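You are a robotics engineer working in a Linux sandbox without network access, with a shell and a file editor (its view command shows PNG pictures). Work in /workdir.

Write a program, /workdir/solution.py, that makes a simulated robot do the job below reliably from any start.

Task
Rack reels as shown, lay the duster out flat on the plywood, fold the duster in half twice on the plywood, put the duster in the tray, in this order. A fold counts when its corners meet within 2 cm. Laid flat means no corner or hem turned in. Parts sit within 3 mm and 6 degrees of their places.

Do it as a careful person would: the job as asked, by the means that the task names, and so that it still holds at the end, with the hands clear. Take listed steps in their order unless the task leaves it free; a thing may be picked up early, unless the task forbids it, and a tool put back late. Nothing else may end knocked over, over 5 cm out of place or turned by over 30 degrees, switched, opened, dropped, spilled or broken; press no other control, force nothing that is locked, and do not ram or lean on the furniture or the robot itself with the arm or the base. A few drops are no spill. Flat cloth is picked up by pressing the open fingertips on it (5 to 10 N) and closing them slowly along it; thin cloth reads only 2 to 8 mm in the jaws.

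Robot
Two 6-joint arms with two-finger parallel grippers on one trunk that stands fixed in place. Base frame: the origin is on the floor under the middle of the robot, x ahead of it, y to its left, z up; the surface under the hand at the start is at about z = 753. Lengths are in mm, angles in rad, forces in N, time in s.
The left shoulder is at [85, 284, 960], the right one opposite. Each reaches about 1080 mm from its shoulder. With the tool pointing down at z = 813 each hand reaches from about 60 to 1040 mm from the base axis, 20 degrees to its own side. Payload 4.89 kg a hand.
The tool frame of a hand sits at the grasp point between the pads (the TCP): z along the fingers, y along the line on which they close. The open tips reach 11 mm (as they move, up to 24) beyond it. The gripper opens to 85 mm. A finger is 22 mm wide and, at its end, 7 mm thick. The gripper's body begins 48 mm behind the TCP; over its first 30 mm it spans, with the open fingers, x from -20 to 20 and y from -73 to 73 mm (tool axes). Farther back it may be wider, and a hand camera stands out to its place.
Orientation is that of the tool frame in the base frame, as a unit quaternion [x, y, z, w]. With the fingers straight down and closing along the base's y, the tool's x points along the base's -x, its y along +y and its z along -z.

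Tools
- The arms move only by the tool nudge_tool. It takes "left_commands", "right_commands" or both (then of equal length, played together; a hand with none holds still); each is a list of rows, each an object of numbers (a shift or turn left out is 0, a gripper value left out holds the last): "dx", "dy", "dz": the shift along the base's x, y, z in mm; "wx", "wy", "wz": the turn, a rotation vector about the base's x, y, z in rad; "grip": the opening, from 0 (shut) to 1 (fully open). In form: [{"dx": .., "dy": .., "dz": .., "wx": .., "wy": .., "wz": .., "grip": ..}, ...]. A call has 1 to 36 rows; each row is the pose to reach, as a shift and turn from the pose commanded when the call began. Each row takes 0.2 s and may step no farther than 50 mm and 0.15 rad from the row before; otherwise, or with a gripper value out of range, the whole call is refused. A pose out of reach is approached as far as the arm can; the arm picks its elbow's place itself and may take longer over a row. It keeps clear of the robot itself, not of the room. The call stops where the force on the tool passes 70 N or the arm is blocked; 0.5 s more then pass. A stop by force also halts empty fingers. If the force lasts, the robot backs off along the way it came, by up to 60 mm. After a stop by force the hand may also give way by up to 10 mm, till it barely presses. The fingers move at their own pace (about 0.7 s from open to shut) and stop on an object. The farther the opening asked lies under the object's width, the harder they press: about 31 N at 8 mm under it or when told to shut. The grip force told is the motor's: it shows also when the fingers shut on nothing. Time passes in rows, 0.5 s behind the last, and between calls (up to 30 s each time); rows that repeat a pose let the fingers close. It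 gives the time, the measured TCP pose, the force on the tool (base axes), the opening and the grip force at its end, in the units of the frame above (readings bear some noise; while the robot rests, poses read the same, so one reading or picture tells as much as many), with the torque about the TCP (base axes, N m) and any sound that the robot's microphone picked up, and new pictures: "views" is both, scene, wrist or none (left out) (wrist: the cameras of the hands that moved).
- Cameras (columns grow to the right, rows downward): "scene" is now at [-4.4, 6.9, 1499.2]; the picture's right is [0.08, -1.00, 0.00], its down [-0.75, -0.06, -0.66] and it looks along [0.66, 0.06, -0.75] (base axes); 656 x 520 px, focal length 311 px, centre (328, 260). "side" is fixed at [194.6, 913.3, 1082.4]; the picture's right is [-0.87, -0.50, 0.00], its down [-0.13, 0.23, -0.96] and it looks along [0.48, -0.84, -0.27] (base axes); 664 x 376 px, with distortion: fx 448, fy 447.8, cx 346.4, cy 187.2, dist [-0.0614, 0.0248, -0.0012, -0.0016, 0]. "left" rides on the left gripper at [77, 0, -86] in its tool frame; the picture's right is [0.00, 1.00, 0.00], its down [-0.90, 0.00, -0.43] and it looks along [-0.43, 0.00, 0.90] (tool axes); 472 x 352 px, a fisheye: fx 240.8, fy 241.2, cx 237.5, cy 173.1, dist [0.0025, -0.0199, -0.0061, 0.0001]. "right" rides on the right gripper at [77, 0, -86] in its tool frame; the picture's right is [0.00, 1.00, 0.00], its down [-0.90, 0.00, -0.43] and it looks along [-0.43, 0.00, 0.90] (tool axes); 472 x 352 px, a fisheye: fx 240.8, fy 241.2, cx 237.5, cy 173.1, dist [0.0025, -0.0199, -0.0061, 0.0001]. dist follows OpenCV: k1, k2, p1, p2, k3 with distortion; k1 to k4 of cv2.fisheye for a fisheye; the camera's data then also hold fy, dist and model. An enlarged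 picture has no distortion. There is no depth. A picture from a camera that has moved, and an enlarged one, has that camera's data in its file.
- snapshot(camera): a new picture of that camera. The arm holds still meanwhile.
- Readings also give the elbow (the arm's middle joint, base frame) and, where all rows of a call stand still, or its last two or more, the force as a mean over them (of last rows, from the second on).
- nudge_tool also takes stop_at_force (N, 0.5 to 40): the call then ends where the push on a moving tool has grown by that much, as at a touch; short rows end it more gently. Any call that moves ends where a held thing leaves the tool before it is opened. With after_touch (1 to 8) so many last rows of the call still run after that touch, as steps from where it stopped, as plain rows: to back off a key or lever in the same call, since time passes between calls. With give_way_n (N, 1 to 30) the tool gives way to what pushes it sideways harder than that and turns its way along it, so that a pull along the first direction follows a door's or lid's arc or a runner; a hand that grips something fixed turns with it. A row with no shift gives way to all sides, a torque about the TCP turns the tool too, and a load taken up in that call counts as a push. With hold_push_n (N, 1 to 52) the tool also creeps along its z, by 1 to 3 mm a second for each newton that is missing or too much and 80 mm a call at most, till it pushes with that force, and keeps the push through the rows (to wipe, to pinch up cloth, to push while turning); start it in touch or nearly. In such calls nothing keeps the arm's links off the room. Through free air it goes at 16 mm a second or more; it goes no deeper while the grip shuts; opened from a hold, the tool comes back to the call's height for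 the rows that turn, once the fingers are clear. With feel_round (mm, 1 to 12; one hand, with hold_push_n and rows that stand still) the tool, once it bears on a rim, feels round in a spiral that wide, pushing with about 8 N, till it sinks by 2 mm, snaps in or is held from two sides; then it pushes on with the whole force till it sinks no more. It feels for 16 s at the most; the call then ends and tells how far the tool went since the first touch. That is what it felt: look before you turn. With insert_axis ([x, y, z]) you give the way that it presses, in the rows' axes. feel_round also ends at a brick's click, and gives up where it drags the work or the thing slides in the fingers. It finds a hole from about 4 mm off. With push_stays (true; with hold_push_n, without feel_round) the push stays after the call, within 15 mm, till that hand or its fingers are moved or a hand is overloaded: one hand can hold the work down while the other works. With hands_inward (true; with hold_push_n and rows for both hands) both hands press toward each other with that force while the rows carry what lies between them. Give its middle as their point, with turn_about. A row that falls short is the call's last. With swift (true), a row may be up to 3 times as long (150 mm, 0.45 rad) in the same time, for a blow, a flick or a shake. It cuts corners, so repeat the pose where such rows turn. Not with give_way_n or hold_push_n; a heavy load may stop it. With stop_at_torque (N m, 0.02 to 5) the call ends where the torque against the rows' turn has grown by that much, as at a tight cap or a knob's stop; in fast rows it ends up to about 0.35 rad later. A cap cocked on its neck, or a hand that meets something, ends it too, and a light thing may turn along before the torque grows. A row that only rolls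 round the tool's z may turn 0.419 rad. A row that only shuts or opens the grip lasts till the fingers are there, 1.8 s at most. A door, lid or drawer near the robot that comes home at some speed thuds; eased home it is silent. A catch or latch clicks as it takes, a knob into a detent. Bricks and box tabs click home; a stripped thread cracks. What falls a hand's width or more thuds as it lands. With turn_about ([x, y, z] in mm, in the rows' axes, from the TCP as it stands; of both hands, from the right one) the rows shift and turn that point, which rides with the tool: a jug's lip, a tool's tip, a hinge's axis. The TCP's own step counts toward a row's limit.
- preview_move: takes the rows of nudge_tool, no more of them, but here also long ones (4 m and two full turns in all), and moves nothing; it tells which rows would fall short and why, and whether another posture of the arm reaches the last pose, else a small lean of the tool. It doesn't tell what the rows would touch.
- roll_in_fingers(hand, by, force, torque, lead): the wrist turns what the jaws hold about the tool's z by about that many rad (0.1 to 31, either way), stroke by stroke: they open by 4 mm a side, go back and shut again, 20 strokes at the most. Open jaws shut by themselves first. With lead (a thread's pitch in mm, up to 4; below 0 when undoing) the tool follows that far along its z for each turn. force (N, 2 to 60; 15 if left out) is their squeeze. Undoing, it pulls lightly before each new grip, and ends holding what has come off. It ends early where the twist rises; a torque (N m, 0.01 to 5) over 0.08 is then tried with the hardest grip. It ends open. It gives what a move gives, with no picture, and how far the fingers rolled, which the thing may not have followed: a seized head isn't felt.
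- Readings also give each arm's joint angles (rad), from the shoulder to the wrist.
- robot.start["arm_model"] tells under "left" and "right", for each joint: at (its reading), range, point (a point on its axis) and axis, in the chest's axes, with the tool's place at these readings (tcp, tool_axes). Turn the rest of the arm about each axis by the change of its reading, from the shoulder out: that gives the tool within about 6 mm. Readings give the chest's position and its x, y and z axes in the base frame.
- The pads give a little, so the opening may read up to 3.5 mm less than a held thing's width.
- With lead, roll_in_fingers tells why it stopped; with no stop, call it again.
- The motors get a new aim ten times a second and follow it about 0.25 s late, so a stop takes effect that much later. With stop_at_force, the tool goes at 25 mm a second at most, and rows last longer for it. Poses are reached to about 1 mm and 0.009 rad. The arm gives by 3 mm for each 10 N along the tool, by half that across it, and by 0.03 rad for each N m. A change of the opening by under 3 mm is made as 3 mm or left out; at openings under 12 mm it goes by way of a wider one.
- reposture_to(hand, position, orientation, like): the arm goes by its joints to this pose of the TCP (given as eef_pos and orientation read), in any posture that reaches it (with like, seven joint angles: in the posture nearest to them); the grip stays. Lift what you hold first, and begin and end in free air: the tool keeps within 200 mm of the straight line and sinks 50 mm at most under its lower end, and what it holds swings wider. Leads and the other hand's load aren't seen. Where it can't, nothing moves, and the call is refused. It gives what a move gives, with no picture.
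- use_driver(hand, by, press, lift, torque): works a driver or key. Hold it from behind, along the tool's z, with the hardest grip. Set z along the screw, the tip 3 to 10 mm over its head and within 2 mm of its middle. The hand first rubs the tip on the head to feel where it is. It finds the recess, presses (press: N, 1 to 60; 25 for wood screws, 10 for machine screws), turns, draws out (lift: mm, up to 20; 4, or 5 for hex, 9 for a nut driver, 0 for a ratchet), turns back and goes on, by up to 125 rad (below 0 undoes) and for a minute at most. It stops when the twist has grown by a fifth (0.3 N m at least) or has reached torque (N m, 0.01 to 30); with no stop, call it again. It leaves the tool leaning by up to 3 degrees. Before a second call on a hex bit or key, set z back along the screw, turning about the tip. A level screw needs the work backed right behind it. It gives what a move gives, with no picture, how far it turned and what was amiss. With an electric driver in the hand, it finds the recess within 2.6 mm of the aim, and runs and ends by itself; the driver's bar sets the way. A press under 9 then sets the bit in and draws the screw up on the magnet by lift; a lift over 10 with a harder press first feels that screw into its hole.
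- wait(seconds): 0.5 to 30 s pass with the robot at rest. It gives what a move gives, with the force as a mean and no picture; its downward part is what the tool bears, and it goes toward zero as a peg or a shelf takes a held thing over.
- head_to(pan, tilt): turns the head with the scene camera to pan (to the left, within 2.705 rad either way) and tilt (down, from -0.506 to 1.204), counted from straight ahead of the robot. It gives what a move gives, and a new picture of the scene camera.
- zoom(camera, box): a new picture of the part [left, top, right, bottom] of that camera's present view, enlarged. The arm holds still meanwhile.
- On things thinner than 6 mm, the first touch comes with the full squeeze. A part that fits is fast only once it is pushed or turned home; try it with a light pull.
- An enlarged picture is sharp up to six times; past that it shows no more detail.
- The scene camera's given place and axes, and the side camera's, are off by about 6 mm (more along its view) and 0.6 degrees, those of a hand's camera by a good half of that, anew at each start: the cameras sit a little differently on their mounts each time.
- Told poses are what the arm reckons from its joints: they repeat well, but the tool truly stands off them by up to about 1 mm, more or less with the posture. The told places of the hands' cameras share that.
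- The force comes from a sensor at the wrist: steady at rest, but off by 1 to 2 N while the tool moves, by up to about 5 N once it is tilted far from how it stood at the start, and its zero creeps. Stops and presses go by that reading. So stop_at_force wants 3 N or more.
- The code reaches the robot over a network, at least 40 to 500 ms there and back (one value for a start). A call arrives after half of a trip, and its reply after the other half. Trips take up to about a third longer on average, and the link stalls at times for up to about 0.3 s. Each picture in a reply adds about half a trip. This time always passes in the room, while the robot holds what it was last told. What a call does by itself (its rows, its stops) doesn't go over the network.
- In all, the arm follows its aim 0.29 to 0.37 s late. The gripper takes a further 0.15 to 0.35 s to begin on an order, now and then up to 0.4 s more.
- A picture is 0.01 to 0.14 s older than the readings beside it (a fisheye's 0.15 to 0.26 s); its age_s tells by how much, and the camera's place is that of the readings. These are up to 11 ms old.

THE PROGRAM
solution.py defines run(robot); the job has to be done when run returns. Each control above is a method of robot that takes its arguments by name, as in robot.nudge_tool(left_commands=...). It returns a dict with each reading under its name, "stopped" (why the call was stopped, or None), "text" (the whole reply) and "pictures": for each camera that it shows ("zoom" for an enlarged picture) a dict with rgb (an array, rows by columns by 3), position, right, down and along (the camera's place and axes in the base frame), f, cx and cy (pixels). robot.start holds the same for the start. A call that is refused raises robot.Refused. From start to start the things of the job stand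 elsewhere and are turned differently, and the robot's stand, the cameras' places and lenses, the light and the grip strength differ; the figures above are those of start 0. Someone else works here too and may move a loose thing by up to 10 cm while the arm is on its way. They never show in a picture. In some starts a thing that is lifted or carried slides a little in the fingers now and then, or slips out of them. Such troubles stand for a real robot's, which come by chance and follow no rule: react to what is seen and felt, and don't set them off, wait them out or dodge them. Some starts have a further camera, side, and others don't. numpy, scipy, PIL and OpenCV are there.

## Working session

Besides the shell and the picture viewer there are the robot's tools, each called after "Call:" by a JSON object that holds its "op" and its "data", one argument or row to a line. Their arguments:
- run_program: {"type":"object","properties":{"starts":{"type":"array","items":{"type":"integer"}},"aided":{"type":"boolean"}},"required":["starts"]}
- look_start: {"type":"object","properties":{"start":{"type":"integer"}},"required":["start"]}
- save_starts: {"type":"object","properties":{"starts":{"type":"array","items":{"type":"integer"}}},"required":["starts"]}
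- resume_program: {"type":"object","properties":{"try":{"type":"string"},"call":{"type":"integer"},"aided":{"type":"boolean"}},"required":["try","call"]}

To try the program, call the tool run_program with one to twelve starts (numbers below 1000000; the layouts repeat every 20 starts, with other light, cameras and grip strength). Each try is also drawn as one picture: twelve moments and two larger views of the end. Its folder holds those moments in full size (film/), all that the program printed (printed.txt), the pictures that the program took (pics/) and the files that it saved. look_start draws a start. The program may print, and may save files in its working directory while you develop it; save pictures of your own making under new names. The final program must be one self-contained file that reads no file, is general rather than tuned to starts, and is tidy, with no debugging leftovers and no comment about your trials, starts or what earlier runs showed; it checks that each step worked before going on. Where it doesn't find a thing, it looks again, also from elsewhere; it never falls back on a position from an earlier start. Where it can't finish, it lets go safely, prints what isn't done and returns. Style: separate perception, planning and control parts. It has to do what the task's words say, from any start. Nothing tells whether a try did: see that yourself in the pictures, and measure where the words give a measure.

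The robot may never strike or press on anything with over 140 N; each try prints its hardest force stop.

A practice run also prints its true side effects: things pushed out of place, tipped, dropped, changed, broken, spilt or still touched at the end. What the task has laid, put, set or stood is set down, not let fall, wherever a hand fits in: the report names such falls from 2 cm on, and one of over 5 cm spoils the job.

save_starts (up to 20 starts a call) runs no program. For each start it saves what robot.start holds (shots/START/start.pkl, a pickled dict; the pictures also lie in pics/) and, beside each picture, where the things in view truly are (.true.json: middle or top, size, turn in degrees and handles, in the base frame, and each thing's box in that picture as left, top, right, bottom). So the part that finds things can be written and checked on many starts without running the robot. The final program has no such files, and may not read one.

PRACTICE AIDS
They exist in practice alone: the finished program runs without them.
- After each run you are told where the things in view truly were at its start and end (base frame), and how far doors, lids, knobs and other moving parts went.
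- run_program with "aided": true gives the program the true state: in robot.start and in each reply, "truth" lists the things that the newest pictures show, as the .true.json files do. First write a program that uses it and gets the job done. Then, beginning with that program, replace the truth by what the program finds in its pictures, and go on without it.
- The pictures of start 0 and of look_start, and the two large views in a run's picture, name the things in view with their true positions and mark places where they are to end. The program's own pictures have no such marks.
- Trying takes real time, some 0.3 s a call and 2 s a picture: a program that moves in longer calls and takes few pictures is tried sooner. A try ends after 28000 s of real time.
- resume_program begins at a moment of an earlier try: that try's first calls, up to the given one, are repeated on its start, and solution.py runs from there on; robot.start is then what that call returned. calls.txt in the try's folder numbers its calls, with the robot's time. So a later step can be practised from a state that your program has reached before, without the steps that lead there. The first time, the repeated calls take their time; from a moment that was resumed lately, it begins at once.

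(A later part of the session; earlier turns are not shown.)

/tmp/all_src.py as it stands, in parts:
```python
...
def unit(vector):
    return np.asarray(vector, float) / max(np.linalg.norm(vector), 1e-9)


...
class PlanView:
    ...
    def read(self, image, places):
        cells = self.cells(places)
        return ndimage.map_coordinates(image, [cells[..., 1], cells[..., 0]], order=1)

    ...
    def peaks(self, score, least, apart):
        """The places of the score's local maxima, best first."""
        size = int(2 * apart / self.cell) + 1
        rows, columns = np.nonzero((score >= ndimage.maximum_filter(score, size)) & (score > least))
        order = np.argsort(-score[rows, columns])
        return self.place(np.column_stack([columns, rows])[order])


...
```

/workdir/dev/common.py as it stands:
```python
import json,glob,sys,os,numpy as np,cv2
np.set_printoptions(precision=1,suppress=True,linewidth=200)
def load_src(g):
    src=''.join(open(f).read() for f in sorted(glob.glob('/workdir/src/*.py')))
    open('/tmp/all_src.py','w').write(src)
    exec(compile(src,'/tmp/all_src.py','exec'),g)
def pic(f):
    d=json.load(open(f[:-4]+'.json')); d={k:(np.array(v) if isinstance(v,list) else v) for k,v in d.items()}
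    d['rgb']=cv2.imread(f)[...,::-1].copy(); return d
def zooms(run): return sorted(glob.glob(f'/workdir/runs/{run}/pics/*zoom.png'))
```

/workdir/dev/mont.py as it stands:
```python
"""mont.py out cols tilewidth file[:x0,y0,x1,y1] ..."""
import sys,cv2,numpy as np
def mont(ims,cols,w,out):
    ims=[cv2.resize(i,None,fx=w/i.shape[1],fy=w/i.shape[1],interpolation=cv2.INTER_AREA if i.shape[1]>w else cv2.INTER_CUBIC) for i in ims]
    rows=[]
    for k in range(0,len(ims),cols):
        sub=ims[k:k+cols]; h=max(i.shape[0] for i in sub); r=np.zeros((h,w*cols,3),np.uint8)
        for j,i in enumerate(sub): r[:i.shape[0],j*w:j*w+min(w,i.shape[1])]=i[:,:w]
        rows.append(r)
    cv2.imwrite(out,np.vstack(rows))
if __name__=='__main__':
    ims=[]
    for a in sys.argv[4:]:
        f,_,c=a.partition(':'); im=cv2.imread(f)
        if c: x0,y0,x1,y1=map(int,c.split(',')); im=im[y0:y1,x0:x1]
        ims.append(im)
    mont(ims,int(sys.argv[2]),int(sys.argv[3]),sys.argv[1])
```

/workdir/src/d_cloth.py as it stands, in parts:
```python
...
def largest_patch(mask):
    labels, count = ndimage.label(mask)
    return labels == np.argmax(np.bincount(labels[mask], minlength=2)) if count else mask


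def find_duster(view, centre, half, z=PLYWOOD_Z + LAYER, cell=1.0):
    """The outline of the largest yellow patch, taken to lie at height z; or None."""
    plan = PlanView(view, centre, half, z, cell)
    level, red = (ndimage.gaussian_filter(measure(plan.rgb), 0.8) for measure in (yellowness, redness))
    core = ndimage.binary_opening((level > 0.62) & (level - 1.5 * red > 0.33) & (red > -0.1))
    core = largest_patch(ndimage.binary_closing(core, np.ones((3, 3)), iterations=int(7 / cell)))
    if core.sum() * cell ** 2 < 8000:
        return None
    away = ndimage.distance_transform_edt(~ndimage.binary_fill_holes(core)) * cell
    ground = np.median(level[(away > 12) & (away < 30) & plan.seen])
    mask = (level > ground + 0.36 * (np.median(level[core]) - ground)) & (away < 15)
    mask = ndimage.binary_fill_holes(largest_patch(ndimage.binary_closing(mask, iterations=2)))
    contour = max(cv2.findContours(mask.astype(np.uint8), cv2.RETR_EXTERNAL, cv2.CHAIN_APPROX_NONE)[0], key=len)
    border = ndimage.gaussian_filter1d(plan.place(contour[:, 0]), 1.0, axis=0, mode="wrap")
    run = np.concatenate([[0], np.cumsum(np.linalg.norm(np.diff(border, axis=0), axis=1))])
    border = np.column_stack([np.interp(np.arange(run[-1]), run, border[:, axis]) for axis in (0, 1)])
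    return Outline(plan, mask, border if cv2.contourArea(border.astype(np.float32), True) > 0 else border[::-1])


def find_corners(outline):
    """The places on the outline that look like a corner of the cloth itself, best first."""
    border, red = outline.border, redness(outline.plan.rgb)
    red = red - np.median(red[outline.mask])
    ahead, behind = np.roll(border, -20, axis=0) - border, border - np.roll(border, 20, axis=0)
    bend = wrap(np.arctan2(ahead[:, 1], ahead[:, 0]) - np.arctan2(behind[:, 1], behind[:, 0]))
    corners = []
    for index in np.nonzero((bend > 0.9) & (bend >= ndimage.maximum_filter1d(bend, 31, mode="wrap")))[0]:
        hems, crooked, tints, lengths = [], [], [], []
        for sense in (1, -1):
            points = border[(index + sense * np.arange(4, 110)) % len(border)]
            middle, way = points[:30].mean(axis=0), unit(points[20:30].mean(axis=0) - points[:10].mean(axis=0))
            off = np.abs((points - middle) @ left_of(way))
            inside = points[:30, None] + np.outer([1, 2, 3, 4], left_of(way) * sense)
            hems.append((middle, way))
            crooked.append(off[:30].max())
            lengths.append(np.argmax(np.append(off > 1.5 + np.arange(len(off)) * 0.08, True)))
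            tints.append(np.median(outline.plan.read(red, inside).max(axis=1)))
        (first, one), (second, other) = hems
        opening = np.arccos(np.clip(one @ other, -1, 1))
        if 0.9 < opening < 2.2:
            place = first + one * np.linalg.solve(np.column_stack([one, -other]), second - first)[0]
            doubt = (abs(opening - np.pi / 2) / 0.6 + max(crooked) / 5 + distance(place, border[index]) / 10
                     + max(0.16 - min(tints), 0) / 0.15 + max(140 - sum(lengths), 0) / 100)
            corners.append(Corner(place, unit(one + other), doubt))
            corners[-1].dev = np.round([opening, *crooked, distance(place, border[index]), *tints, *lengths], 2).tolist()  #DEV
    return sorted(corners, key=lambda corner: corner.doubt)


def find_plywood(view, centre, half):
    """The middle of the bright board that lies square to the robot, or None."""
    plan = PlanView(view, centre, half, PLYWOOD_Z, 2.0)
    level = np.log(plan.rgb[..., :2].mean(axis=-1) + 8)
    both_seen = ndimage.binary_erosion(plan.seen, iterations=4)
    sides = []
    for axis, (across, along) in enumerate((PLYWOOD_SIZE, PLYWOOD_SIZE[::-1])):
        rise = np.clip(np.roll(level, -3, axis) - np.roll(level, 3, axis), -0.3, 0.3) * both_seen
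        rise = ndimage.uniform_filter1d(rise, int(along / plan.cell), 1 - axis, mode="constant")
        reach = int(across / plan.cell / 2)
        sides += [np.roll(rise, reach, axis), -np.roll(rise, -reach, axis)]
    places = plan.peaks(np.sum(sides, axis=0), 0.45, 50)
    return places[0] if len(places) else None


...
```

View /workdir/dev/o.png

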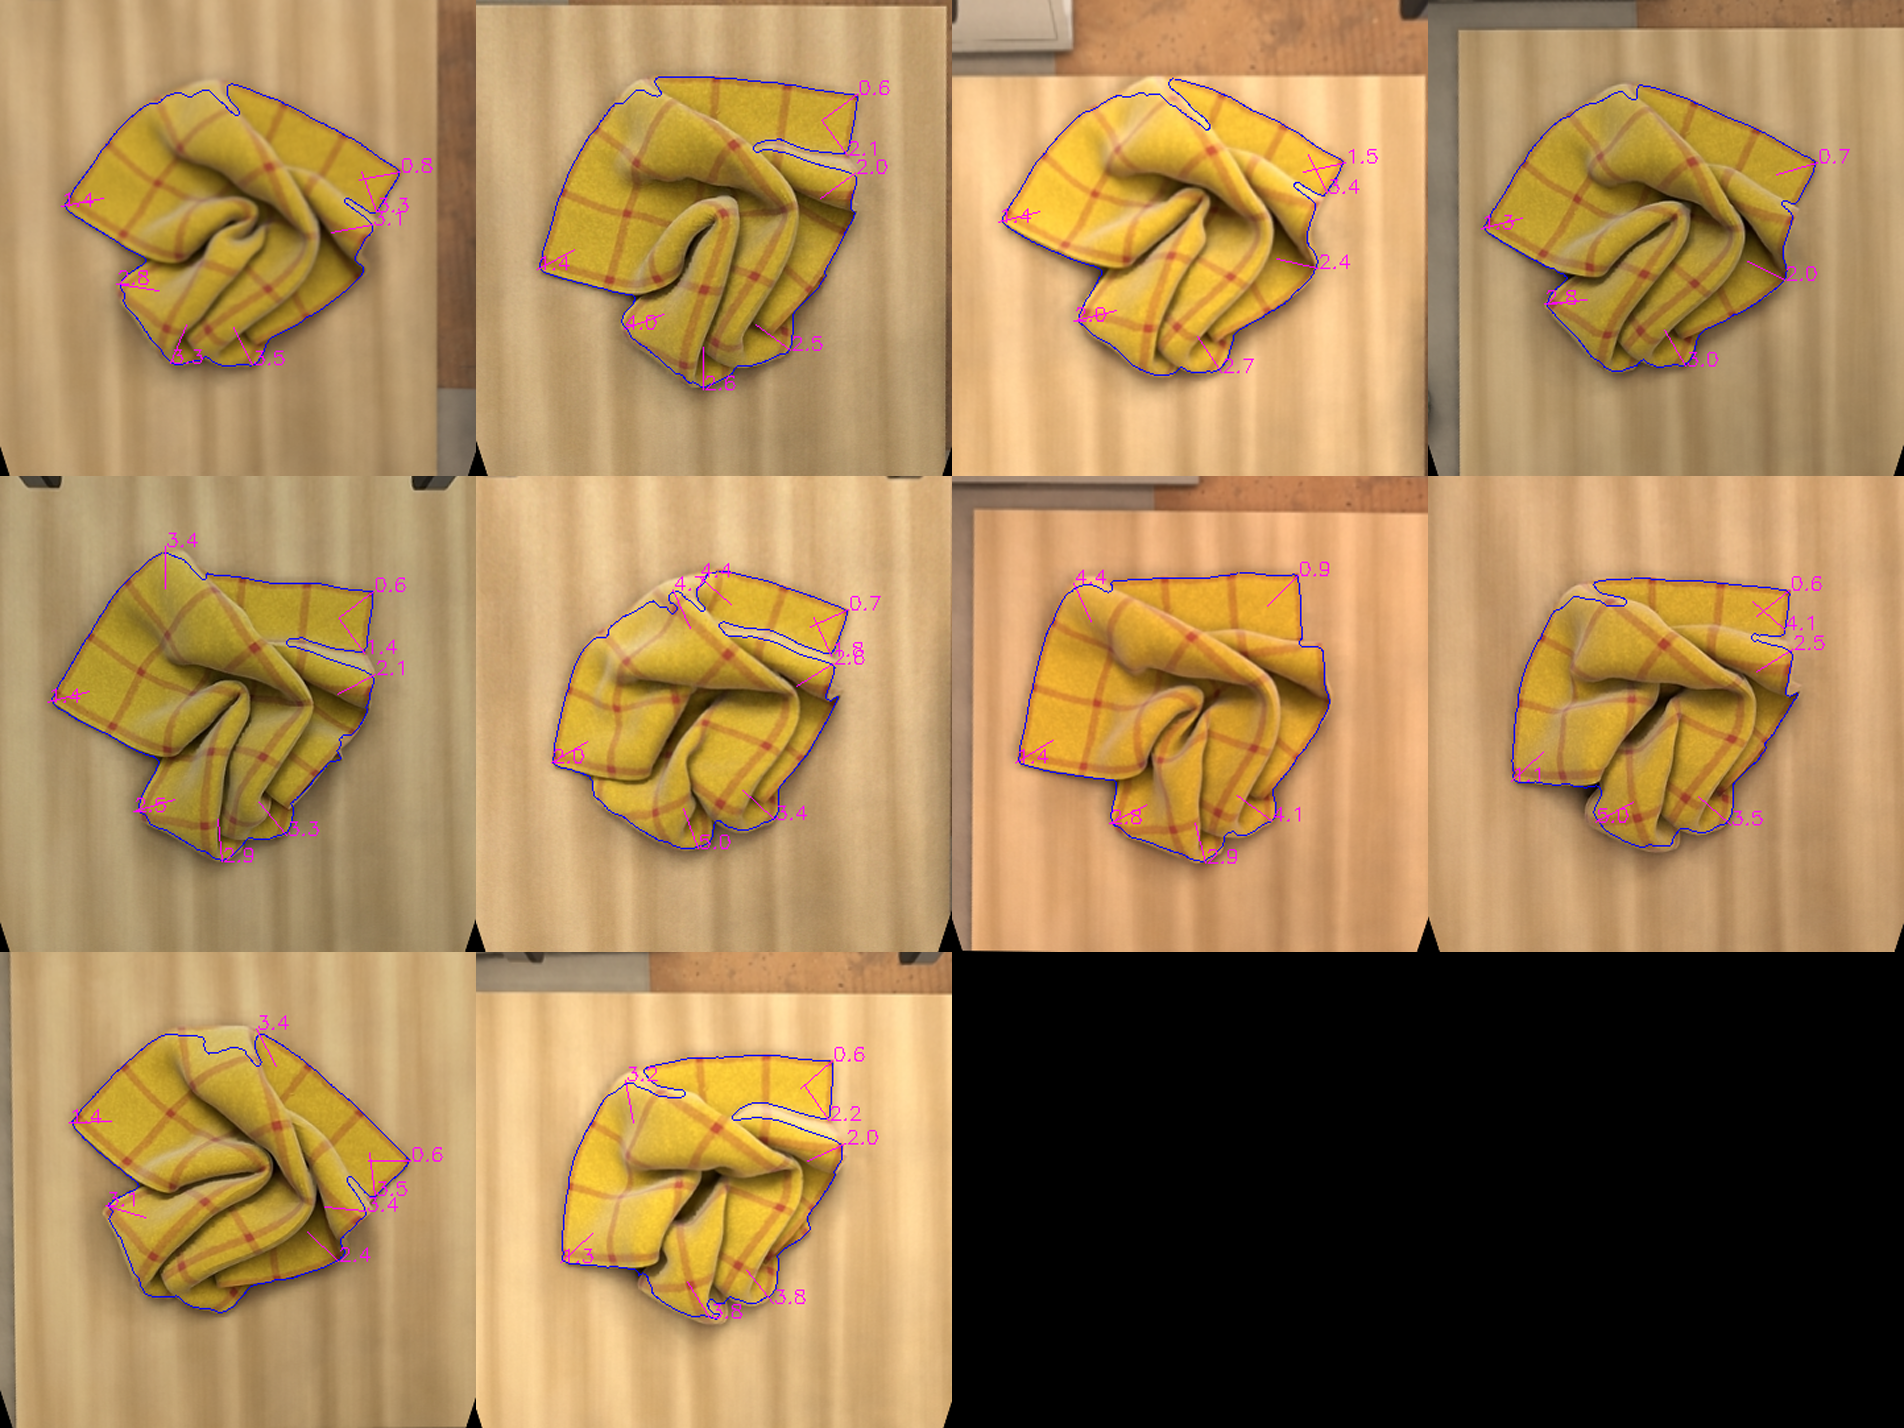

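```bash
cd /workdir && python3 - <<'EOF'
s=open('src/d_cloth.py').read()
s=s.replace('''    mask = ndimage.binary_fill_holes(largest_patch(ndimage.binary_closing(mask, iterations=2)))
''','''    mask = ndimage.binary_fill_holes(largest_patch(closed(ndimage.binary_opening(mask), 9 / cell)))
''').replace("largest_patch(ndimage.binary_closing(core, np.ones((3, 3)), iterations=int(7 / cell)))","largest_patch(closed(core, 9 / cell))")
s=s.replace('''def find_duster(''','''def closed(mask, radius):
    """The mask with its narrow slits filled, such as the sheen on a fold leaves."""
    if not mask.any():
        return mask
    return mask | (ndimage.distance_transform_edt(ndimage.distance_transform_edt(~mask) <= radius) > radius + 0.5)


def find_duster(''')
s=s.replace("np.outer([1, 2, 3, 4], left_of","np.outer(np.arange(1, 8), left_of").replace("max(0.16 - min(tints), 0) / 0.15","max(0.12 - min(tints), 0) / 0.1")
s=s.replace("points[:30].mean(axis=0), unit(points[20:30].mean(axis=0) - points[:10].mean(axis=0))","points[:24].mean(axis=0), unit(points[16:24].mean(axis=0) - points[:8].mean(axis=0))").replace("inside = points[:30, None]","inside = points[:24, None]").replace("off[:30].max()","off[:24].max()")
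s=s.replace("plan.peaks(np.sum(sides, axis=0), 0.45, 50)","plan.peaks(ndimage.gaussian_filter(np.sum(sides, axis=0), 2.0), 0.4, 50)")
open('src/d_cloth.py','w').write(s)
EOF
cd dev; sed -i 's/K\[:4\]/K[:3]/' t2.py; python3 t2.py
```

```text
1 scene: duster [11.5  9.1] tray [0.4 4.5] ply [-10.5  -0.9] hand ply [-12.5   9.1] 0.2
    4 2 0.99 [1.63, 0.53, 0.29, 1.43, 0.06, 0.08, 106.0, 70.0]
    4 3 1.10 [1.53, 0.36, 0.53, 3.64, 0.07, 0.06, 68.0, 99.0]
    4 - 2.55 [2.18, 2.87, 0.59, 1.45, 0.12, 0.1, 24.0, 57.0]
    5 2 0.50 [1.6, 0.31, 0.17, 2.02, 0.1, 0.12, 106.0, 74.0]
    5 3 0.53 [1.56, 0.47, 0.3, 2.64, 0.12, 0.1, 71.0, 94.0]
    5 - 2.47 [2.2, 3.0, 0.36, 0.76, 0.16, 0.14, 0.0, 65.0]
4 scene: duster [-4.4  8.6] tray [-15.5   9.5] ply [-20.4  12.6] hand ply [-16.4  -3.4] 0.2
    4 2 0.64 [1.55, 0.33, 0.33, 1.16, 0.08, 0.09, 106.0, 56.0]
    4 3 0.95 [1.62, 0.42, 0.57, 2.54, 0.07, 0.1, 71.0, 90.0]
    4 - 2.84 [1.9, 1.12, 0.44, 2.63, 0.12, -0.0, 39.0, 43.0]
    5 2 0.29 [1.54, 0.25, 0.27, 1.43, 0.11, 0.13, 106.0, 64.0]
    5 3 0.39 [1.61, 0.27, 0.48, 2.33, 0.13, 0.12, 74.0, 97.0]
    5 - 2.25 [2.12, 0.97, 1.21, 1.6, 0.03, 0.1, 86.0, 66.0]
6 scene: duster [-18.9  14.4] tray [-21.5  15. ] ply [-26.9  -5.6] hand ply [-14.9  -5.6] 0.2
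    4 2 1.34 [1.47, 0.65, 0.78, 3.35, 0.05, 0.07, 106.0, 62.0]
    4 3 1.46 [1.57, 0.74, 0.74, 3.57, 0.03, 0.06, 57.0, 101.0]
    4 - 2.11 [1.85, 0.76, 1.31, 3.8, 0.11, 0.05, 38.0, 72.0]
    5 2 0.58 [1.53, 0.5, 0.65, 1.84, 0.1, 0.11, 106.0, 65.0]
    5 3 0.59 [1.56, 0.35, 0.35, 2.38, 0.09, 0.11, 68.0, 100.0]
    5 - 1.87 [1.94, 1.77, 1.18, 3.12, 0.14, 0.15, 26.0, 55.0]
7 scene: duster [4.6 6.7] tray [-3.3  1.9] ply [-13.4  -6.3] hand ply [-11.4  -8.3] 0.2
    4 3 0.75 [1.56, 0.29, 0.34, 2.58, 0.08, 0.08, 73.0, 99.0]
    4 2 0.91 [1.6, 0.16, 0.64, 2.75, 0.07, 0.08, 106.0, 36.0]
    4 - 2.07 [1.87, 0.79, 0.88, 2.64, 0.11, 0.04, 35.0, 73.0]
    5 3 0.30 [1.59, 0.25, 0.44, 1.72, 0.13, 0.12, 74.0, 98.0]
    5 2 0.43 [1.59, 0.3, 0.76, 1.86, 0.11, 0.13, 106.0, 69.0]
    5 - 1.70 [1.85, 0.73, 2.57, 1.03, 0.12, 0.1, 76.0, 24.0]
8 scene: duster [-1.4 11.8] tray [-14.4   4.5] ply [-26.4   8.8] hand ply [-12.4  10.8] 0.1
    4 2 0.66 [1.54, 0.41, 0.5, 1.45, 0.08, 0.09, 106.0, 106.0]
    4 3 0.77 [1.63, 0.57, 0.37, 2.6, 0.1, 0.09, 106.0, 106.0]
    4 - 2.27 [1.88, 1.75, 0.48, 2.78, 0.04, 0.06, 26.0, 77.0]
    5 3 0.36 [1.62, 0.3, 0.36, 2.14, 0.13, 0.12, 103.0, 106.0]
    5 2 0.38 [1.53, 0.43, 0.61, 1.73, 0.12, 0.13, 106.0, 65.0]
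    5 - 1.34 [1.74, 1.66, 0.69, 2.94, 0.12, 0.11, 71.0, 39.0]
9 scene: duster [-10.5   7.9] tray [-14.  10.] ply [-20.5  -8.1] hand ply [-12.5  -6.1] 0.1
    4 2 0.73 [1.58, 0.27, 0.33, 2.14, 0.08, 0.08, 103.0, 57.0]
    4 3 1.21 [1.74, 0.21, 0.47, 1.79, 0.08, 0.09, 30.0, 82.0]
    4 - 2.97 [2.01, 2.91, 0.54, 2.31, -0.01, 0.07, 24.0, 103.0]
    5 2 0.37 [1.58, 0.17, 0.45, 1.78, 0.11, 0.12, 101.0, 43.0]
    5 3 0.83 [1.72, 0.48, 0.58, 1.55, 0.13, 0.12, 30.0, 79.0]
    5 - 3.35 [2.03, 1.86, 1.01, 1.66, 0.15, -0.0, 27.0, 29.0]
12 scene: duster [ 9.1 17.7] tray [0.5 9. ] ply [-10.9  -4.3] hand ply [-14.9 -16.3] 0.1
    4 3 1.00 [1.61, 0.33, 0.64, 3.0, 0.07, 0.09, 59.0, 106.0]
    4 2 1.07 [1.68, 0.65, 0.38, 1.39, 0.06, 0.08, 106.0, 46.0]
    4 - 2.06 [1.88, 1.21, 1.12, 3.41, 0.1, 0.09, 47.0, 31.0]
    5 3 0.38 [1.63, 0.24, 0.57, 1.76, 0.13, 0.12, 84.0, 106.0]
    5 2 0.55 [1.68, 0.51, 0.44, 1.47, 0.11, 0.12, 106.0, 55.0]
    5 - 1.74 [1.9, 1.37, 0.95, 2.85, 0.14, 0.14, 47.0, 29.0]
15 scene: duster [1.4 5.8] tray [-4.1  0.4] ply [-11.6 -12.2] hand ply [-17.6  -6.2] 0.2
    4 2 0.54 [1.57, 0.27, 0.37, 1.81, 0.09, 0.1, 106.0, 74.0]
    4 3 0.98 [1.52, 0.69, 0.46, 3.36, 0.1, 0.09, 57.0, 75.0]
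    4 - 2.56 [2.03, 3.66, 0.21, 4.26, 0.14, 0.16, 0.0, 76.0]
    5 2 0.24 [1.58, 0.4, 0.4, 1.5, 0.12, 0.13, 106.0, 43.0]
    5 3 0.66 [1.63, 0.8, 0.65, 1.69, 0.1, 0.11, 61.0, 72.0]
    5 - 3.32 [1.96, 1.13, 2.09, 2.82, 0.25, 0.0, 35.0, 26.0]
16 scene: duster [  1.6 -10.8] tray [ -7.5 -10.5] ply [-17.4 -22.8] hand ply [-7.4 -6.8] 0.2
    4 2 0.78 [1.54, 0.11, 0.69, 3.05, 0.09, 0.1, 106.0, 40.0]
    4 3 0.91 [1.71, 0.59, 0.52, 2.14, 0.09, 0.09, 76.0, 82.0]
    4 - 2.58 [2.09, 0.85, 0.78, 2.6, 0.14, 0.02, 42.0, 67.0]
    5 3 0.38 [1.65, 0.41, 0.47, 1.62, 0.13, 0.12, 71.0, 92.0]
    5 2 0.40 [1.54, 0.0, 0.64, 2.12, 0.12, 0.13, 106.0, 53.0]
    5 - 1.80 [2.06, 2.94, 0.51, 3.04, 0.18, 0.15, 24.0, 106.0]
19 scene: duster [5.2 1.8] tray [-4.5 -1.5] ply [-10.8 -12.2] hand ply [-12.8 -10.2] 0.1
    4 2 0.83 [1.63, 0.34, 0.66, 1.21, 0.07, 0.08, 106.0, 106.0]
    4 3 1.60 [1.45, 0.35, 0.77, 3.45, 0.04, 0.06, 59.0, 69.0]
    4 - 2.76 [1.59, 1.04, 1.81, 4.4, 0.11, 0.03, 42.0, 0.0]
    5 2 0.30 [1.58, 0.36, 0.4, 1.63, 0.12, 0.12, 106.0, 64.0]
    5 3 0.71 [1.65, 0.36, 0.7, 1.67, 0.1, 0.1, 63.0, 71.0]
    5 - 3.41 [1.71, 1.18, 2.46, 5.12, 0.16, 0.0, 39.0, 0.0]
```

```bash
cd /workdir && ls && ls src dev && wc -l src/*.py dev/*.py && cat dev/build.sh && cat src/a_head.py src/b_camera.py
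```

```text
dev
pics
runs
shots
solution.py
src
start0
dev:
build.sh
common.py
e1.py
e2.py
e3.py
e4.py
e5.py
e6.py
e7.py
e8.py
e9.py
go.sh
hooks.py
lib0.py
m0.png
m12.png
m18.png
m6.png
mont.py
o.png
o2.png
t1.py
t2.py
t3.py
t_reels.py

src:
a_head.py
b_camera.py
c_reels.py
d_cloth.py
f_plan.py
h_control.py
j_reeljob.py
z_run.py
   76 src/a_head.py
  100 src/b_camera.py
  235 src/c_reels.py
  128 src/d_cloth.py
   84 src/f_plan.py
   90 src/h_control.py
  177 src/j_reeljob.py
    5 src/z_run.py
   10 dev/common.py
   13 dev/e1.py
   16 dev/e2.py
   20 dev/e3.py
   21 dev/e4.py
   13 dev/e5.py
   14 dev/e6.py
   36 dev/e7.py
   15 dev/e8.py
   18 dev/e9.py
   44 dev/hooks.py
  136 dev/lib0.py
   17 dev/mont.py
   12 dev/t1.py
   20 dev/t2.py
   14 dev/t3.py
   21 dev/t_reels.py
 1335 total
#!/bin/bash
# build.sh [final | extra.py]
cd /workdir
if [ "$1" = final ]; then cat src/*.py | grep -v '#DEV$' > solution.py
else cat src/*.py dev/hooks.py ${1:+dev/$1} > solution.py; fi
python3 -c "import ast;ast.parse(open('/workdir/solution.py').read())" && wc -l solution.py
"""Rack the reels, lay the duster out flat, fold it twice and put it in the tray.

The file has four parts: perception (pictures to places), planning (places to hand poses),
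control (hand poses to robot calls) and the job, which runs the steps and checks each one.
Lengths are in mm, angles in rad, places in the robot's base frame.
"""
import itertools
from dataclasses import dataclass, field

import cv2
import numpy as np
from scipy import ndimage
from scipy.optimize import least_squares
from scipy.spatial.transform import Rotation

# The bench and the things on it.
PLYWOOD_Z = 753.0
TABLE_Z = 750.0
PLYWOOD_SIZE = (416.0, 436.0)
TRAY_FLOOR_Z = 754.0
TRAY_RIM_Z = 780.0
TRAY_SIDE = 226.0
COLOURS = ("red", "green", "blue")
REEL_SIZES = ("large", "medium", "small")  # the order in which the leaflet stacks them
REEL_RADII = (27.0, 22.0, 17.0)
REEL_HEIGHT = 24.0
HUB_RADIUS = 6.0
RIM_INSET = 0.85  # from a reel's outside to the middle of its bright rim
DISC_RADIUS = 32.0
DISC_Z = 759.0
PEG_PITCH = 76.0
PEG_TOP_Z = 840.0
DUSTER_SIDE = 312.0
LAYER = 6.0

UP = np.array([0.0, 0.0, 1.0])


def at(xy, z):
    """The point above xy at height z."""
    return np.array([xy[0], xy[1], z], float)


def unit(vector):
    return np.asarray(vector, float) / max(np.linalg.norm(vector), 1e-9)


def heading(angle):
    return np.array([np.cos(angle), np.sin(angle)])


def bearing(vector):
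    return float(np.arctan2(vector[1], vector[0]))


def left_of(vector):
    return np.array([-vector[1], vector[0]])


def wrap(angle, period=2 * np.pi):
    return (angle + period / 2) % period - period / 2


def distance(a, b):
    """The level distance between two places."""
    return float(np.hypot(a[0] - b[0], a[1] - b[1]))


def refine(misses, first, steps, tolerance, loss="cauchy"):
    """The values near `first` that make the misses least, and the misses left; `steps` are usual changes."""
    first, steps = np.asarray(first, float), np.asarray(steps, float)
    fit = least_squares(lambda change: misses(first + change * steps), np.zeros(len(first)), loss=loss,
                        f_scale=tolerance, max_nfev=60)
    return first + fit.x * steps, fit.fun


# ======================================================================================
# Perception: cameras
# ======================================================================================

class View:
    """A picture with its camera. `mend` is a shift and a turn of the camera, in its own axes."""

    def __init__(self, picture, mend=np.zeros(6)):
        self.picture = picture
        self.rgb = picture["rgb"]
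        told = np.column_stack([picture["right"], picture["down"], picture["along"]])
        self.position = np.asarray(picture["position"], float) + told @ mend[:3]
        self.axes = told @ Rotation.from_rotvec(mend[3:]).as_matrix()
        self.focal = np.array([picture["f"], picture.get("fy", picture["f"])])
        self.centre = np.array([picture["cx"], picture["cy"]])
        self.fisheye = picture["dist"] if picture.get("model") == "fisheye" else None

    def project(self, points):
        local = (np.asarray(points, float) - self.position) @ self.axes
        if self.fisheye is None:
            return local[..., :2] / np.maximum(local[..., 2:], 1e-3) * self.focal + self.centre
        off_axis = np.maximum(np.linalg.norm(local[..., :2], axis=-1, keepdims=True), 1e-9)
        angle = np.minimum(np.arctan2(off_axis, local[..., 2:]), 1.4)
        bent = angle * (1 + sum(k * angle ** (2 * i + 2) for i, k in enumerate(self.fisheye)))
        return local[..., :2] / off_axis * bent * self.focal + self.centre

    def on_plane(self, pixels, point, normal=UP):
        """Where the rays through these pixels of an undistorted picture meet a plane."""
        flat = (np.asarray(pixels, float) - self.centre) / self.focal
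        rays = np.concatenate([flat, np.ones_like(flat[..., :1])], axis=-1) @ self.axes.T
        reach = ((point - self.position) @ normal) / (rays @ normal)
        return self.position + rays * reach[..., None]

    def sample(self, points):
        """The colours at a 2-D array of points; black where the picture does not reach."""
        pixels = (self.project(points) - 0.5).astype(np.float32)
        return cv2.remap(self.rgb.astype(np.float32), pixels, None, cv2.INTER_LINEAR)


class PlanView:
    """A view redrawn as seen from straight above, true to scale at height z."""

    def __init__(self, view, centre, half, z, cell=1.0):
        self.corner = np.asarray(centre[:2], float) + half
        self.cell = cell
        count = int(2 * half / cell) + 1
        places = self.place(np.stack(np.meshgrid(np.arange(count), np.arange(count)), axis=-1))
        self.rgb = view.sample(np.dstack([places, np.full((count, count), z)]))
        self.seen = self.rgb.max(axis=2) > 0

    def place(self, cells):
        return self.corner - np.asarray(cells, float)[..., ::-1] * self.cell

    def cells(self, places):
        return (self.corner - np.asarray(places, float)[..., :2])[..., ::-1] / self.cell

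    def read(self, image, places):
        cells = self.cells(places)
        return ndimage.map_coordinates(image, [cells[..., 1], cells[..., 0]], order=1)

    def ring_mean(self, image, inner, outer):
        """The mean of the image over a ring round each cell."""
        reach = int(np.ceil(outer / self.cell)) + 1
        radius = np.hypot(*np.mgrid[-reach:reach + 1, -reach:reach + 1]) * self.cell
        kernel = np.clip(np.minimum(radius - inner, outer - radius) / self.cell + 0.5, 0, 1)
        return cv2.filter2D(image, -1, (kernel / kernel.sum()).astype(np.float32))

    def peaks(self, score, least, apart):
        """The places of the score's local maxima, best first."""
        size = int(2 * apart / self.cell) + 1
        rows, columns = np.nonzero((score >= ndimage.maximum_filter(score, size)) & (score > least))
        order = np.argsort(-score[rows, columns])
        return self.place(np.column_stack([columns, rows])[order])


def calibrate(sightings):
    """The mend of a hand camera that makes its sightings of the same circles agree.

    Each sighting is (view, name of the circle, the circle as it was found, its true radius).
    """
    places = {name: circle.centre[:2] for _, name, circle, _ in sightings}
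    cross = np.array([[1, 0, 0], [0, 1, 0], [-1, 0, 0], [0, -1, 0]])
    marks = [view.project(circle.centre + cross * circle.radius) for view, _, circle, _ in sightings]
    spread = np.array([4.0, 4.0, 8.0, 0.007, 0.007, 0.007])

    def misses(values):
        found = dict(zip(places, values[6:].reshape(-1, 2)))
        mended = {view: View(view.picture, values[:6] * spread) for view in {s[0] for s in sightings}}
        errors = [values[:6]]
        for (view, name, circle, radius), pixels in zip(sightings, marks):
            points = mended[view].on_plane(pixels, circle.centre)[:, :2]
            middle = points.mean(axis=0)
            size = np.linalg.norm(points - middle, axis=1).mean()
            errors += [(middle - found[name]) / 0.6, [(size - radius) / 0.25]]
        return np.concatenate(errors)

    first = np.concatenate([np.zeros(6), *places.values()])
    return refine(misses, first, np.ones(len(first)), 1.0, "soft_l1")[0][:6] * spread
```

```bash
cd /workdir && cat src/c_reels.py
```

```text
# ======================================================================================
# Perception: reels and rack
# ======================================================================================

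@dataclass
class Circle:
    centre: np.ndarray
    radius: float
    share: float  # how much of its outline was seen


@dataclass
class Reel:
    colour: int
    size: int
    spokes: float  # the bearing of one of its four spokes
    rim: Circle
    normal: np.ndarray = field(default_factory=UP.copy)

    @property
    def top(self):
        return self.rim.centre

    @property
    def radius(self):
        return REEL_RADII[self.size]


@dataclass
class Rack:
    middle: np.ndarray
    axis: float  # the bearing from the blue peg to the red one
    levels: list  # how many reels each peg carries

    def peg(self, colour):
        return self.middle + heading(self.axis) * PEG_PITCH * (1 - colour)


def reel_name(colour, size):
    return f"{REEL_SIZES[size]} {COLOURS[colour]} reel"


def tint(rgb, colour):
    """How far one colour channel stands out over the other two."""
    others = np.delete(rgb, colour, axis=-1).max(axis=-1)
    return (rgb[..., colour] - others) / (rgb.mean(axis=-1) + 15)


def whiteness(rgb):
    return rgb.min(axis=-1)


def circle_points(centre, radii, normal=UP, count=72):
    """Points round a centre, as an array of angles by radii; the first angle is along x."""
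    first = unit(np.array([1.0, 0, 0]) - normal * normal[0])
    angles = np.arange(count) * 2 * np.pi / count
    ways = np.outer(np.cos(angles), first) + np.outer(np.sin(angles), np.cross(normal, first))
    return centre + ways[:, None, :] * np.asarray(radii, float)[None, :, None]


def rim_ridge(rgb):
    """How much each place along a ray looks like the middle of a reel's bright rim."""
    level = ndimage.gaussian_filter1d(whiteness(rgb), 2.0, axis=1)
    inside, outside = np.roll(level, 9, axis=1), np.roll(level, -9, axis=1)
    return (level - np.maximum((inside + outside) / 2, inside)) / (level.max(axis=1)[:, None] + 15)


def rim_edge(rgb):
    """How much each place along a ray looks like the inner edge of a rim that is seen from close by."""
    level = ndimage.gaussian_filter1d(whiteness(rgb), 1.0, axis=1)
    return (np.roll(level, -2, axis=1) - np.roll(level, 2, axis=1)) / (level.max(axis=1)[:, None] + 15)


def disc_edge(rgb, colour):
    """How much each place along a ray looks like the edge of a coloured disc."""
    level = ndimage.gaussian_filter1d(tint(rgb, colour), 2.0, axis=1)
    return 1.7 * (np.roll(level, 5, axis=1) - np.roll(level, -5, axis=1))


def trace_circle(view, centre, radius, feature, reach, normal=UP):
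    """The points near a circle where rays from its middle meet the feature."""
    points = circle_points(centre, radius + np.arange(-reach - 2.5, reach + 2.6, 0.25), normal)
    rgb = view.sample(points)
    response = feature(rgb)
    rays, best = np.arange(len(points)), response[:, 10:-10].argmax(axis=1) + 10
    return points[rays, best][(response[rays, best] > 0.07) & (rgb.max(axis=2).min(axis=1) > 0)]


def fit_circle(view, centre, radius, feature, reach):
    """The level circle of about this radius near `centre`."""
    circle = Circle(np.array(centre, float), radius, 0.0)
    for width in (reach, 2.0):
        points = trace_circle(view, circle.centre, circle.radius, feature, width)[:, :2]
        if len(points) < 12:
            return Circle(circle.centre, radius, 0.0)
        grid = np.arange(-width, width + 0.1, 0.5)
        trials = circle.centre[:2] + np.stack(np.meshgrid(grid, grid), axis=-1).reshape(-1, 2)
        off = np.linalg.norm(points - trials[:, None], axis=2) - circle.radius
        first = trials[np.exp(-(off / 1.2) ** 2).sum(axis=1).argmax()]
        fit = least_squares(lambda v: np.linalg.norm(points - v[:2], axis=1) - v[2] * radius, [*first, 1.0],
                            bounds=([-np.inf, -np.inf, 0.92], [np.inf, np.inf, 1.08]), loss="cauchy", f_scale=0.4)
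        circle = Circle(at(fit.x, centre[2]), fit.x[2] * radius, np.sum(np.abs(fit.fun) < 0.9) / 72)
    return circle


def read_face(view, top, radius, normal=UP):
    """The colour of a reel's face, how strong it is, the spokes' bearing and how clear they are."""
    rgb = view.sample(circle_points(top, np.linspace(HUB_RADIUS + 3, radius - 4, 8), normal, 120))
    tints = [np.median(tint(rgb, colour)) for colour in range(3)]
    level = whiteness(rgb).mean(axis=1)
    wave = np.fft.rfft(level)
    return int(np.argmax(tints)), max(tints), -np.angle(wave[4]) / 4, abs(wave[4]) / (abs(wave[0]) + 1)


def rim_score(plan, radius):
    """How much each cell looks like the middle of a reel of this radius."""
    level = whiteness(plan.rgb)
    rings = [plan.ring_mean(level, r - 0.6, r + 0.6) for r in radius - RIM_INSET + np.arange(-4, 5)]
    return np.max([(rim - np.maximum((inside + outside) / 2, inside)) / (rim + 15)
                   for inside, rim, outside in zip(rings, rings[3:], rings[6:])], axis=0)


def disc_score(plan, colour):
    """How much each cell looks like the middle of one of the rack's discs."""
    level = np.clip(tint(plan.rgb, colour), -0.1, 0.4)
    return (plan.ring_mean(level, DISC_RADIUS - 4, DISC_RADIUS - 1)
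            - plan.ring_mean(level, DISC_RADIUS + 1, DISC_RADIUS + 3))


def read_reel(view, top, size, reach=2.5):
    """The upright reel of this size with its face near `top`, or None."""
    rim = fit_circle(view, top, REEL_RADII[size] - RIM_INSET, rim_ridge, reach)
    colour, strength, spokes, clear = read_face(view, rim.centre, rim.radius + RIM_INSET)
    return Reel(colour, size, spokes, rim) if rim.share > 0.6 and strength > 0.12 and clear > 0.08 else None


def find_reels(view, centre, half):
    """The reels that stand upright on the table."""
    plan = PlanView(view, centre, half, TABLE_Z + REEL_HEIGHT)
    coloured = np.max([plan.ring_mean(tint(plan.rgb, c), 8, 14) for c in range(3)], axis=0) > 0.1
    found = [read_reel(view, at(place, TABLE_Z + REEL_HEIGHT), size)
             for size, radius in enumerate(REEL_RADII)
             for place in plan.peaks(rim_score(plan, radius) * coloured, 0.12, 12)[:20]]
    reels = []
    for reel in sorted(filter(None, found), key=lambda r: -r.rim.share):
        if all(distance(reel.top, other.top) > 25 for other in reels):
            reels.append(reel)
    return reels


def stack_top(level):
    """The height of what lies uppermost on a peg that carries `level` reels."""
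    return DISC_Z + REEL_HEIGHT * level


def read_peg(view, place, colour, levels=(3, 2, 1, 0), reach=4.0):
    """The middle of a peg near `place` and the number of reels on it, or None."""
    for level in levels:
        if level == 0:
            disc = fit_circle(view, at(place, DISC_Z), DISC_RADIUS, lambda rgb: disc_edge(rgb, colour), reach)
            return (disc.centre[:2], 0) if disc.share > 0.55 else None
        reel = read_reel(view, at(place, stack_top(level)), level - 1, reach)
        if reel and reel.colour == colour:
            return reel.top[:2], level
    return None


def find_rack(view, centre, half):
    """The rack, known by a red, a green and a blue disc or stack in a row; or None."""
    pegs = [[], [], []]
    for level in range(4):
        plan = PlanView(view, centre, half, stack_top(level))
        rims = rim_score(plan, REEL_RADII[level - 1]) if level else None
        for colour in range(3):
            if level:
                places = plan.peaks(rims * (plan.ring_mean(tint(plan.rgb, colour), 8, 14) > 0.1), 0.12, 12)
            else:
                places = plan.peaks(disc_score(plan, colour), 0.04, 12)
            pegs[colour] += filter(None, (read_peg(view, place, colour, [level]) for place in places[:5]))
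    racks = []
    for row in itertools.product(*pegs):
        red, green, blue = places = np.array([place for place, _ in row])
        misfit = distance((red + blue) / 2, green) / 2.5 + abs(distance(red, blue) / PEG_PITCH - 2) / 0.12
        if misfit < 1.5:
            racks.append((misfit, Rack(places.mean(axis=0), bearing(red - blue), [])))
    if not racks:
        return None
    rack = min(racks, key=lambda entry: entry[0])[1]
    rack.levels = [max(level for place, level in pegs[c] if distance(place, rack.peg(c)) < 8) for c in range(3)]
    return rack


def on_rack(view, reel, rack):
    """Whether what looks like a reel on the table is the top of one of the stacks."""
    pixel = view.project(reel.top)
    return any(distance(view.on_plane(pixel, UP * stack_top(level)), rack.peg(reel.colour)) < 12
               for level in (1, 2, 3))


def find_held_reel(view, colour, size, top, across):
    """The reel in the jaws, which close along `across`; it may have slid or tipped between them."""
    rim, inner = REEL_RADII[size] - RIM_INSET, REEL_RADII[size] - 2 * RIM_INSET
    along = np.cross(across, UP)
    level = ndimage.gaussian_filter(whiteness(view.rgb).astype(np.float32), 1.5)

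    def placed(values):
        normal = UP * np.cos(values[3]) + along * np.sin(values[3])
        return top + along * values[0] + across * values[1] + UP * values[2], normal

    def contrast(values):
        centre, normal = placed(values)
        pixels = view.project(circle_points(centre, [rim, rim - 3.2, HUB_RADIUS, 3.0], normal, 36))
        band, wire, hub, hole = ndimage.map_coordinates(level, [pixels[..., 1], pixels[..., 0]], order=1).mean(0)
        return band - wire + 0.5 * (hub - hole)

    trials = itertools.product(np.arange(-12, 12.1, 1.5), [-1.5, 0, 1.5], np.arange(-10, 6.1, 2),
                               np.arange(-0.3, 0.31, 0.1))
    values = np.array(max(trials, key=contrast), float)
    for radius, feature, reach in ((rim, rim_ridge, 3.0), (inner, rim_edge, 1.5), (inner, rim_edge, 1.0)):
        centre, normal = placed(values)
        pixels = view.project(trace_circle(view, centre, radius, feature, reach, normal))
        if len(pixels) < 20:
            return None

        def misses(trial):
            middle, face = placed(trial)
            return np.linalg.norm(view.on_plane(pixels, middle, face) - middle, axis=1) - radius

        values, left = refine(misses, values, [1, 1, 1, 0.03], 0.3)
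    centre, normal = placed(values)
    face, _, spokes, _ = read_face(view, centre, REEL_RADII[size], normal)
    circle = Circle(centre, rim, np.sum(np.abs(left) < 0.6) / 72)
    return Reel(colour, size, spokes, circle, normal) if circle.share > 0.5 and face == colour else None
```

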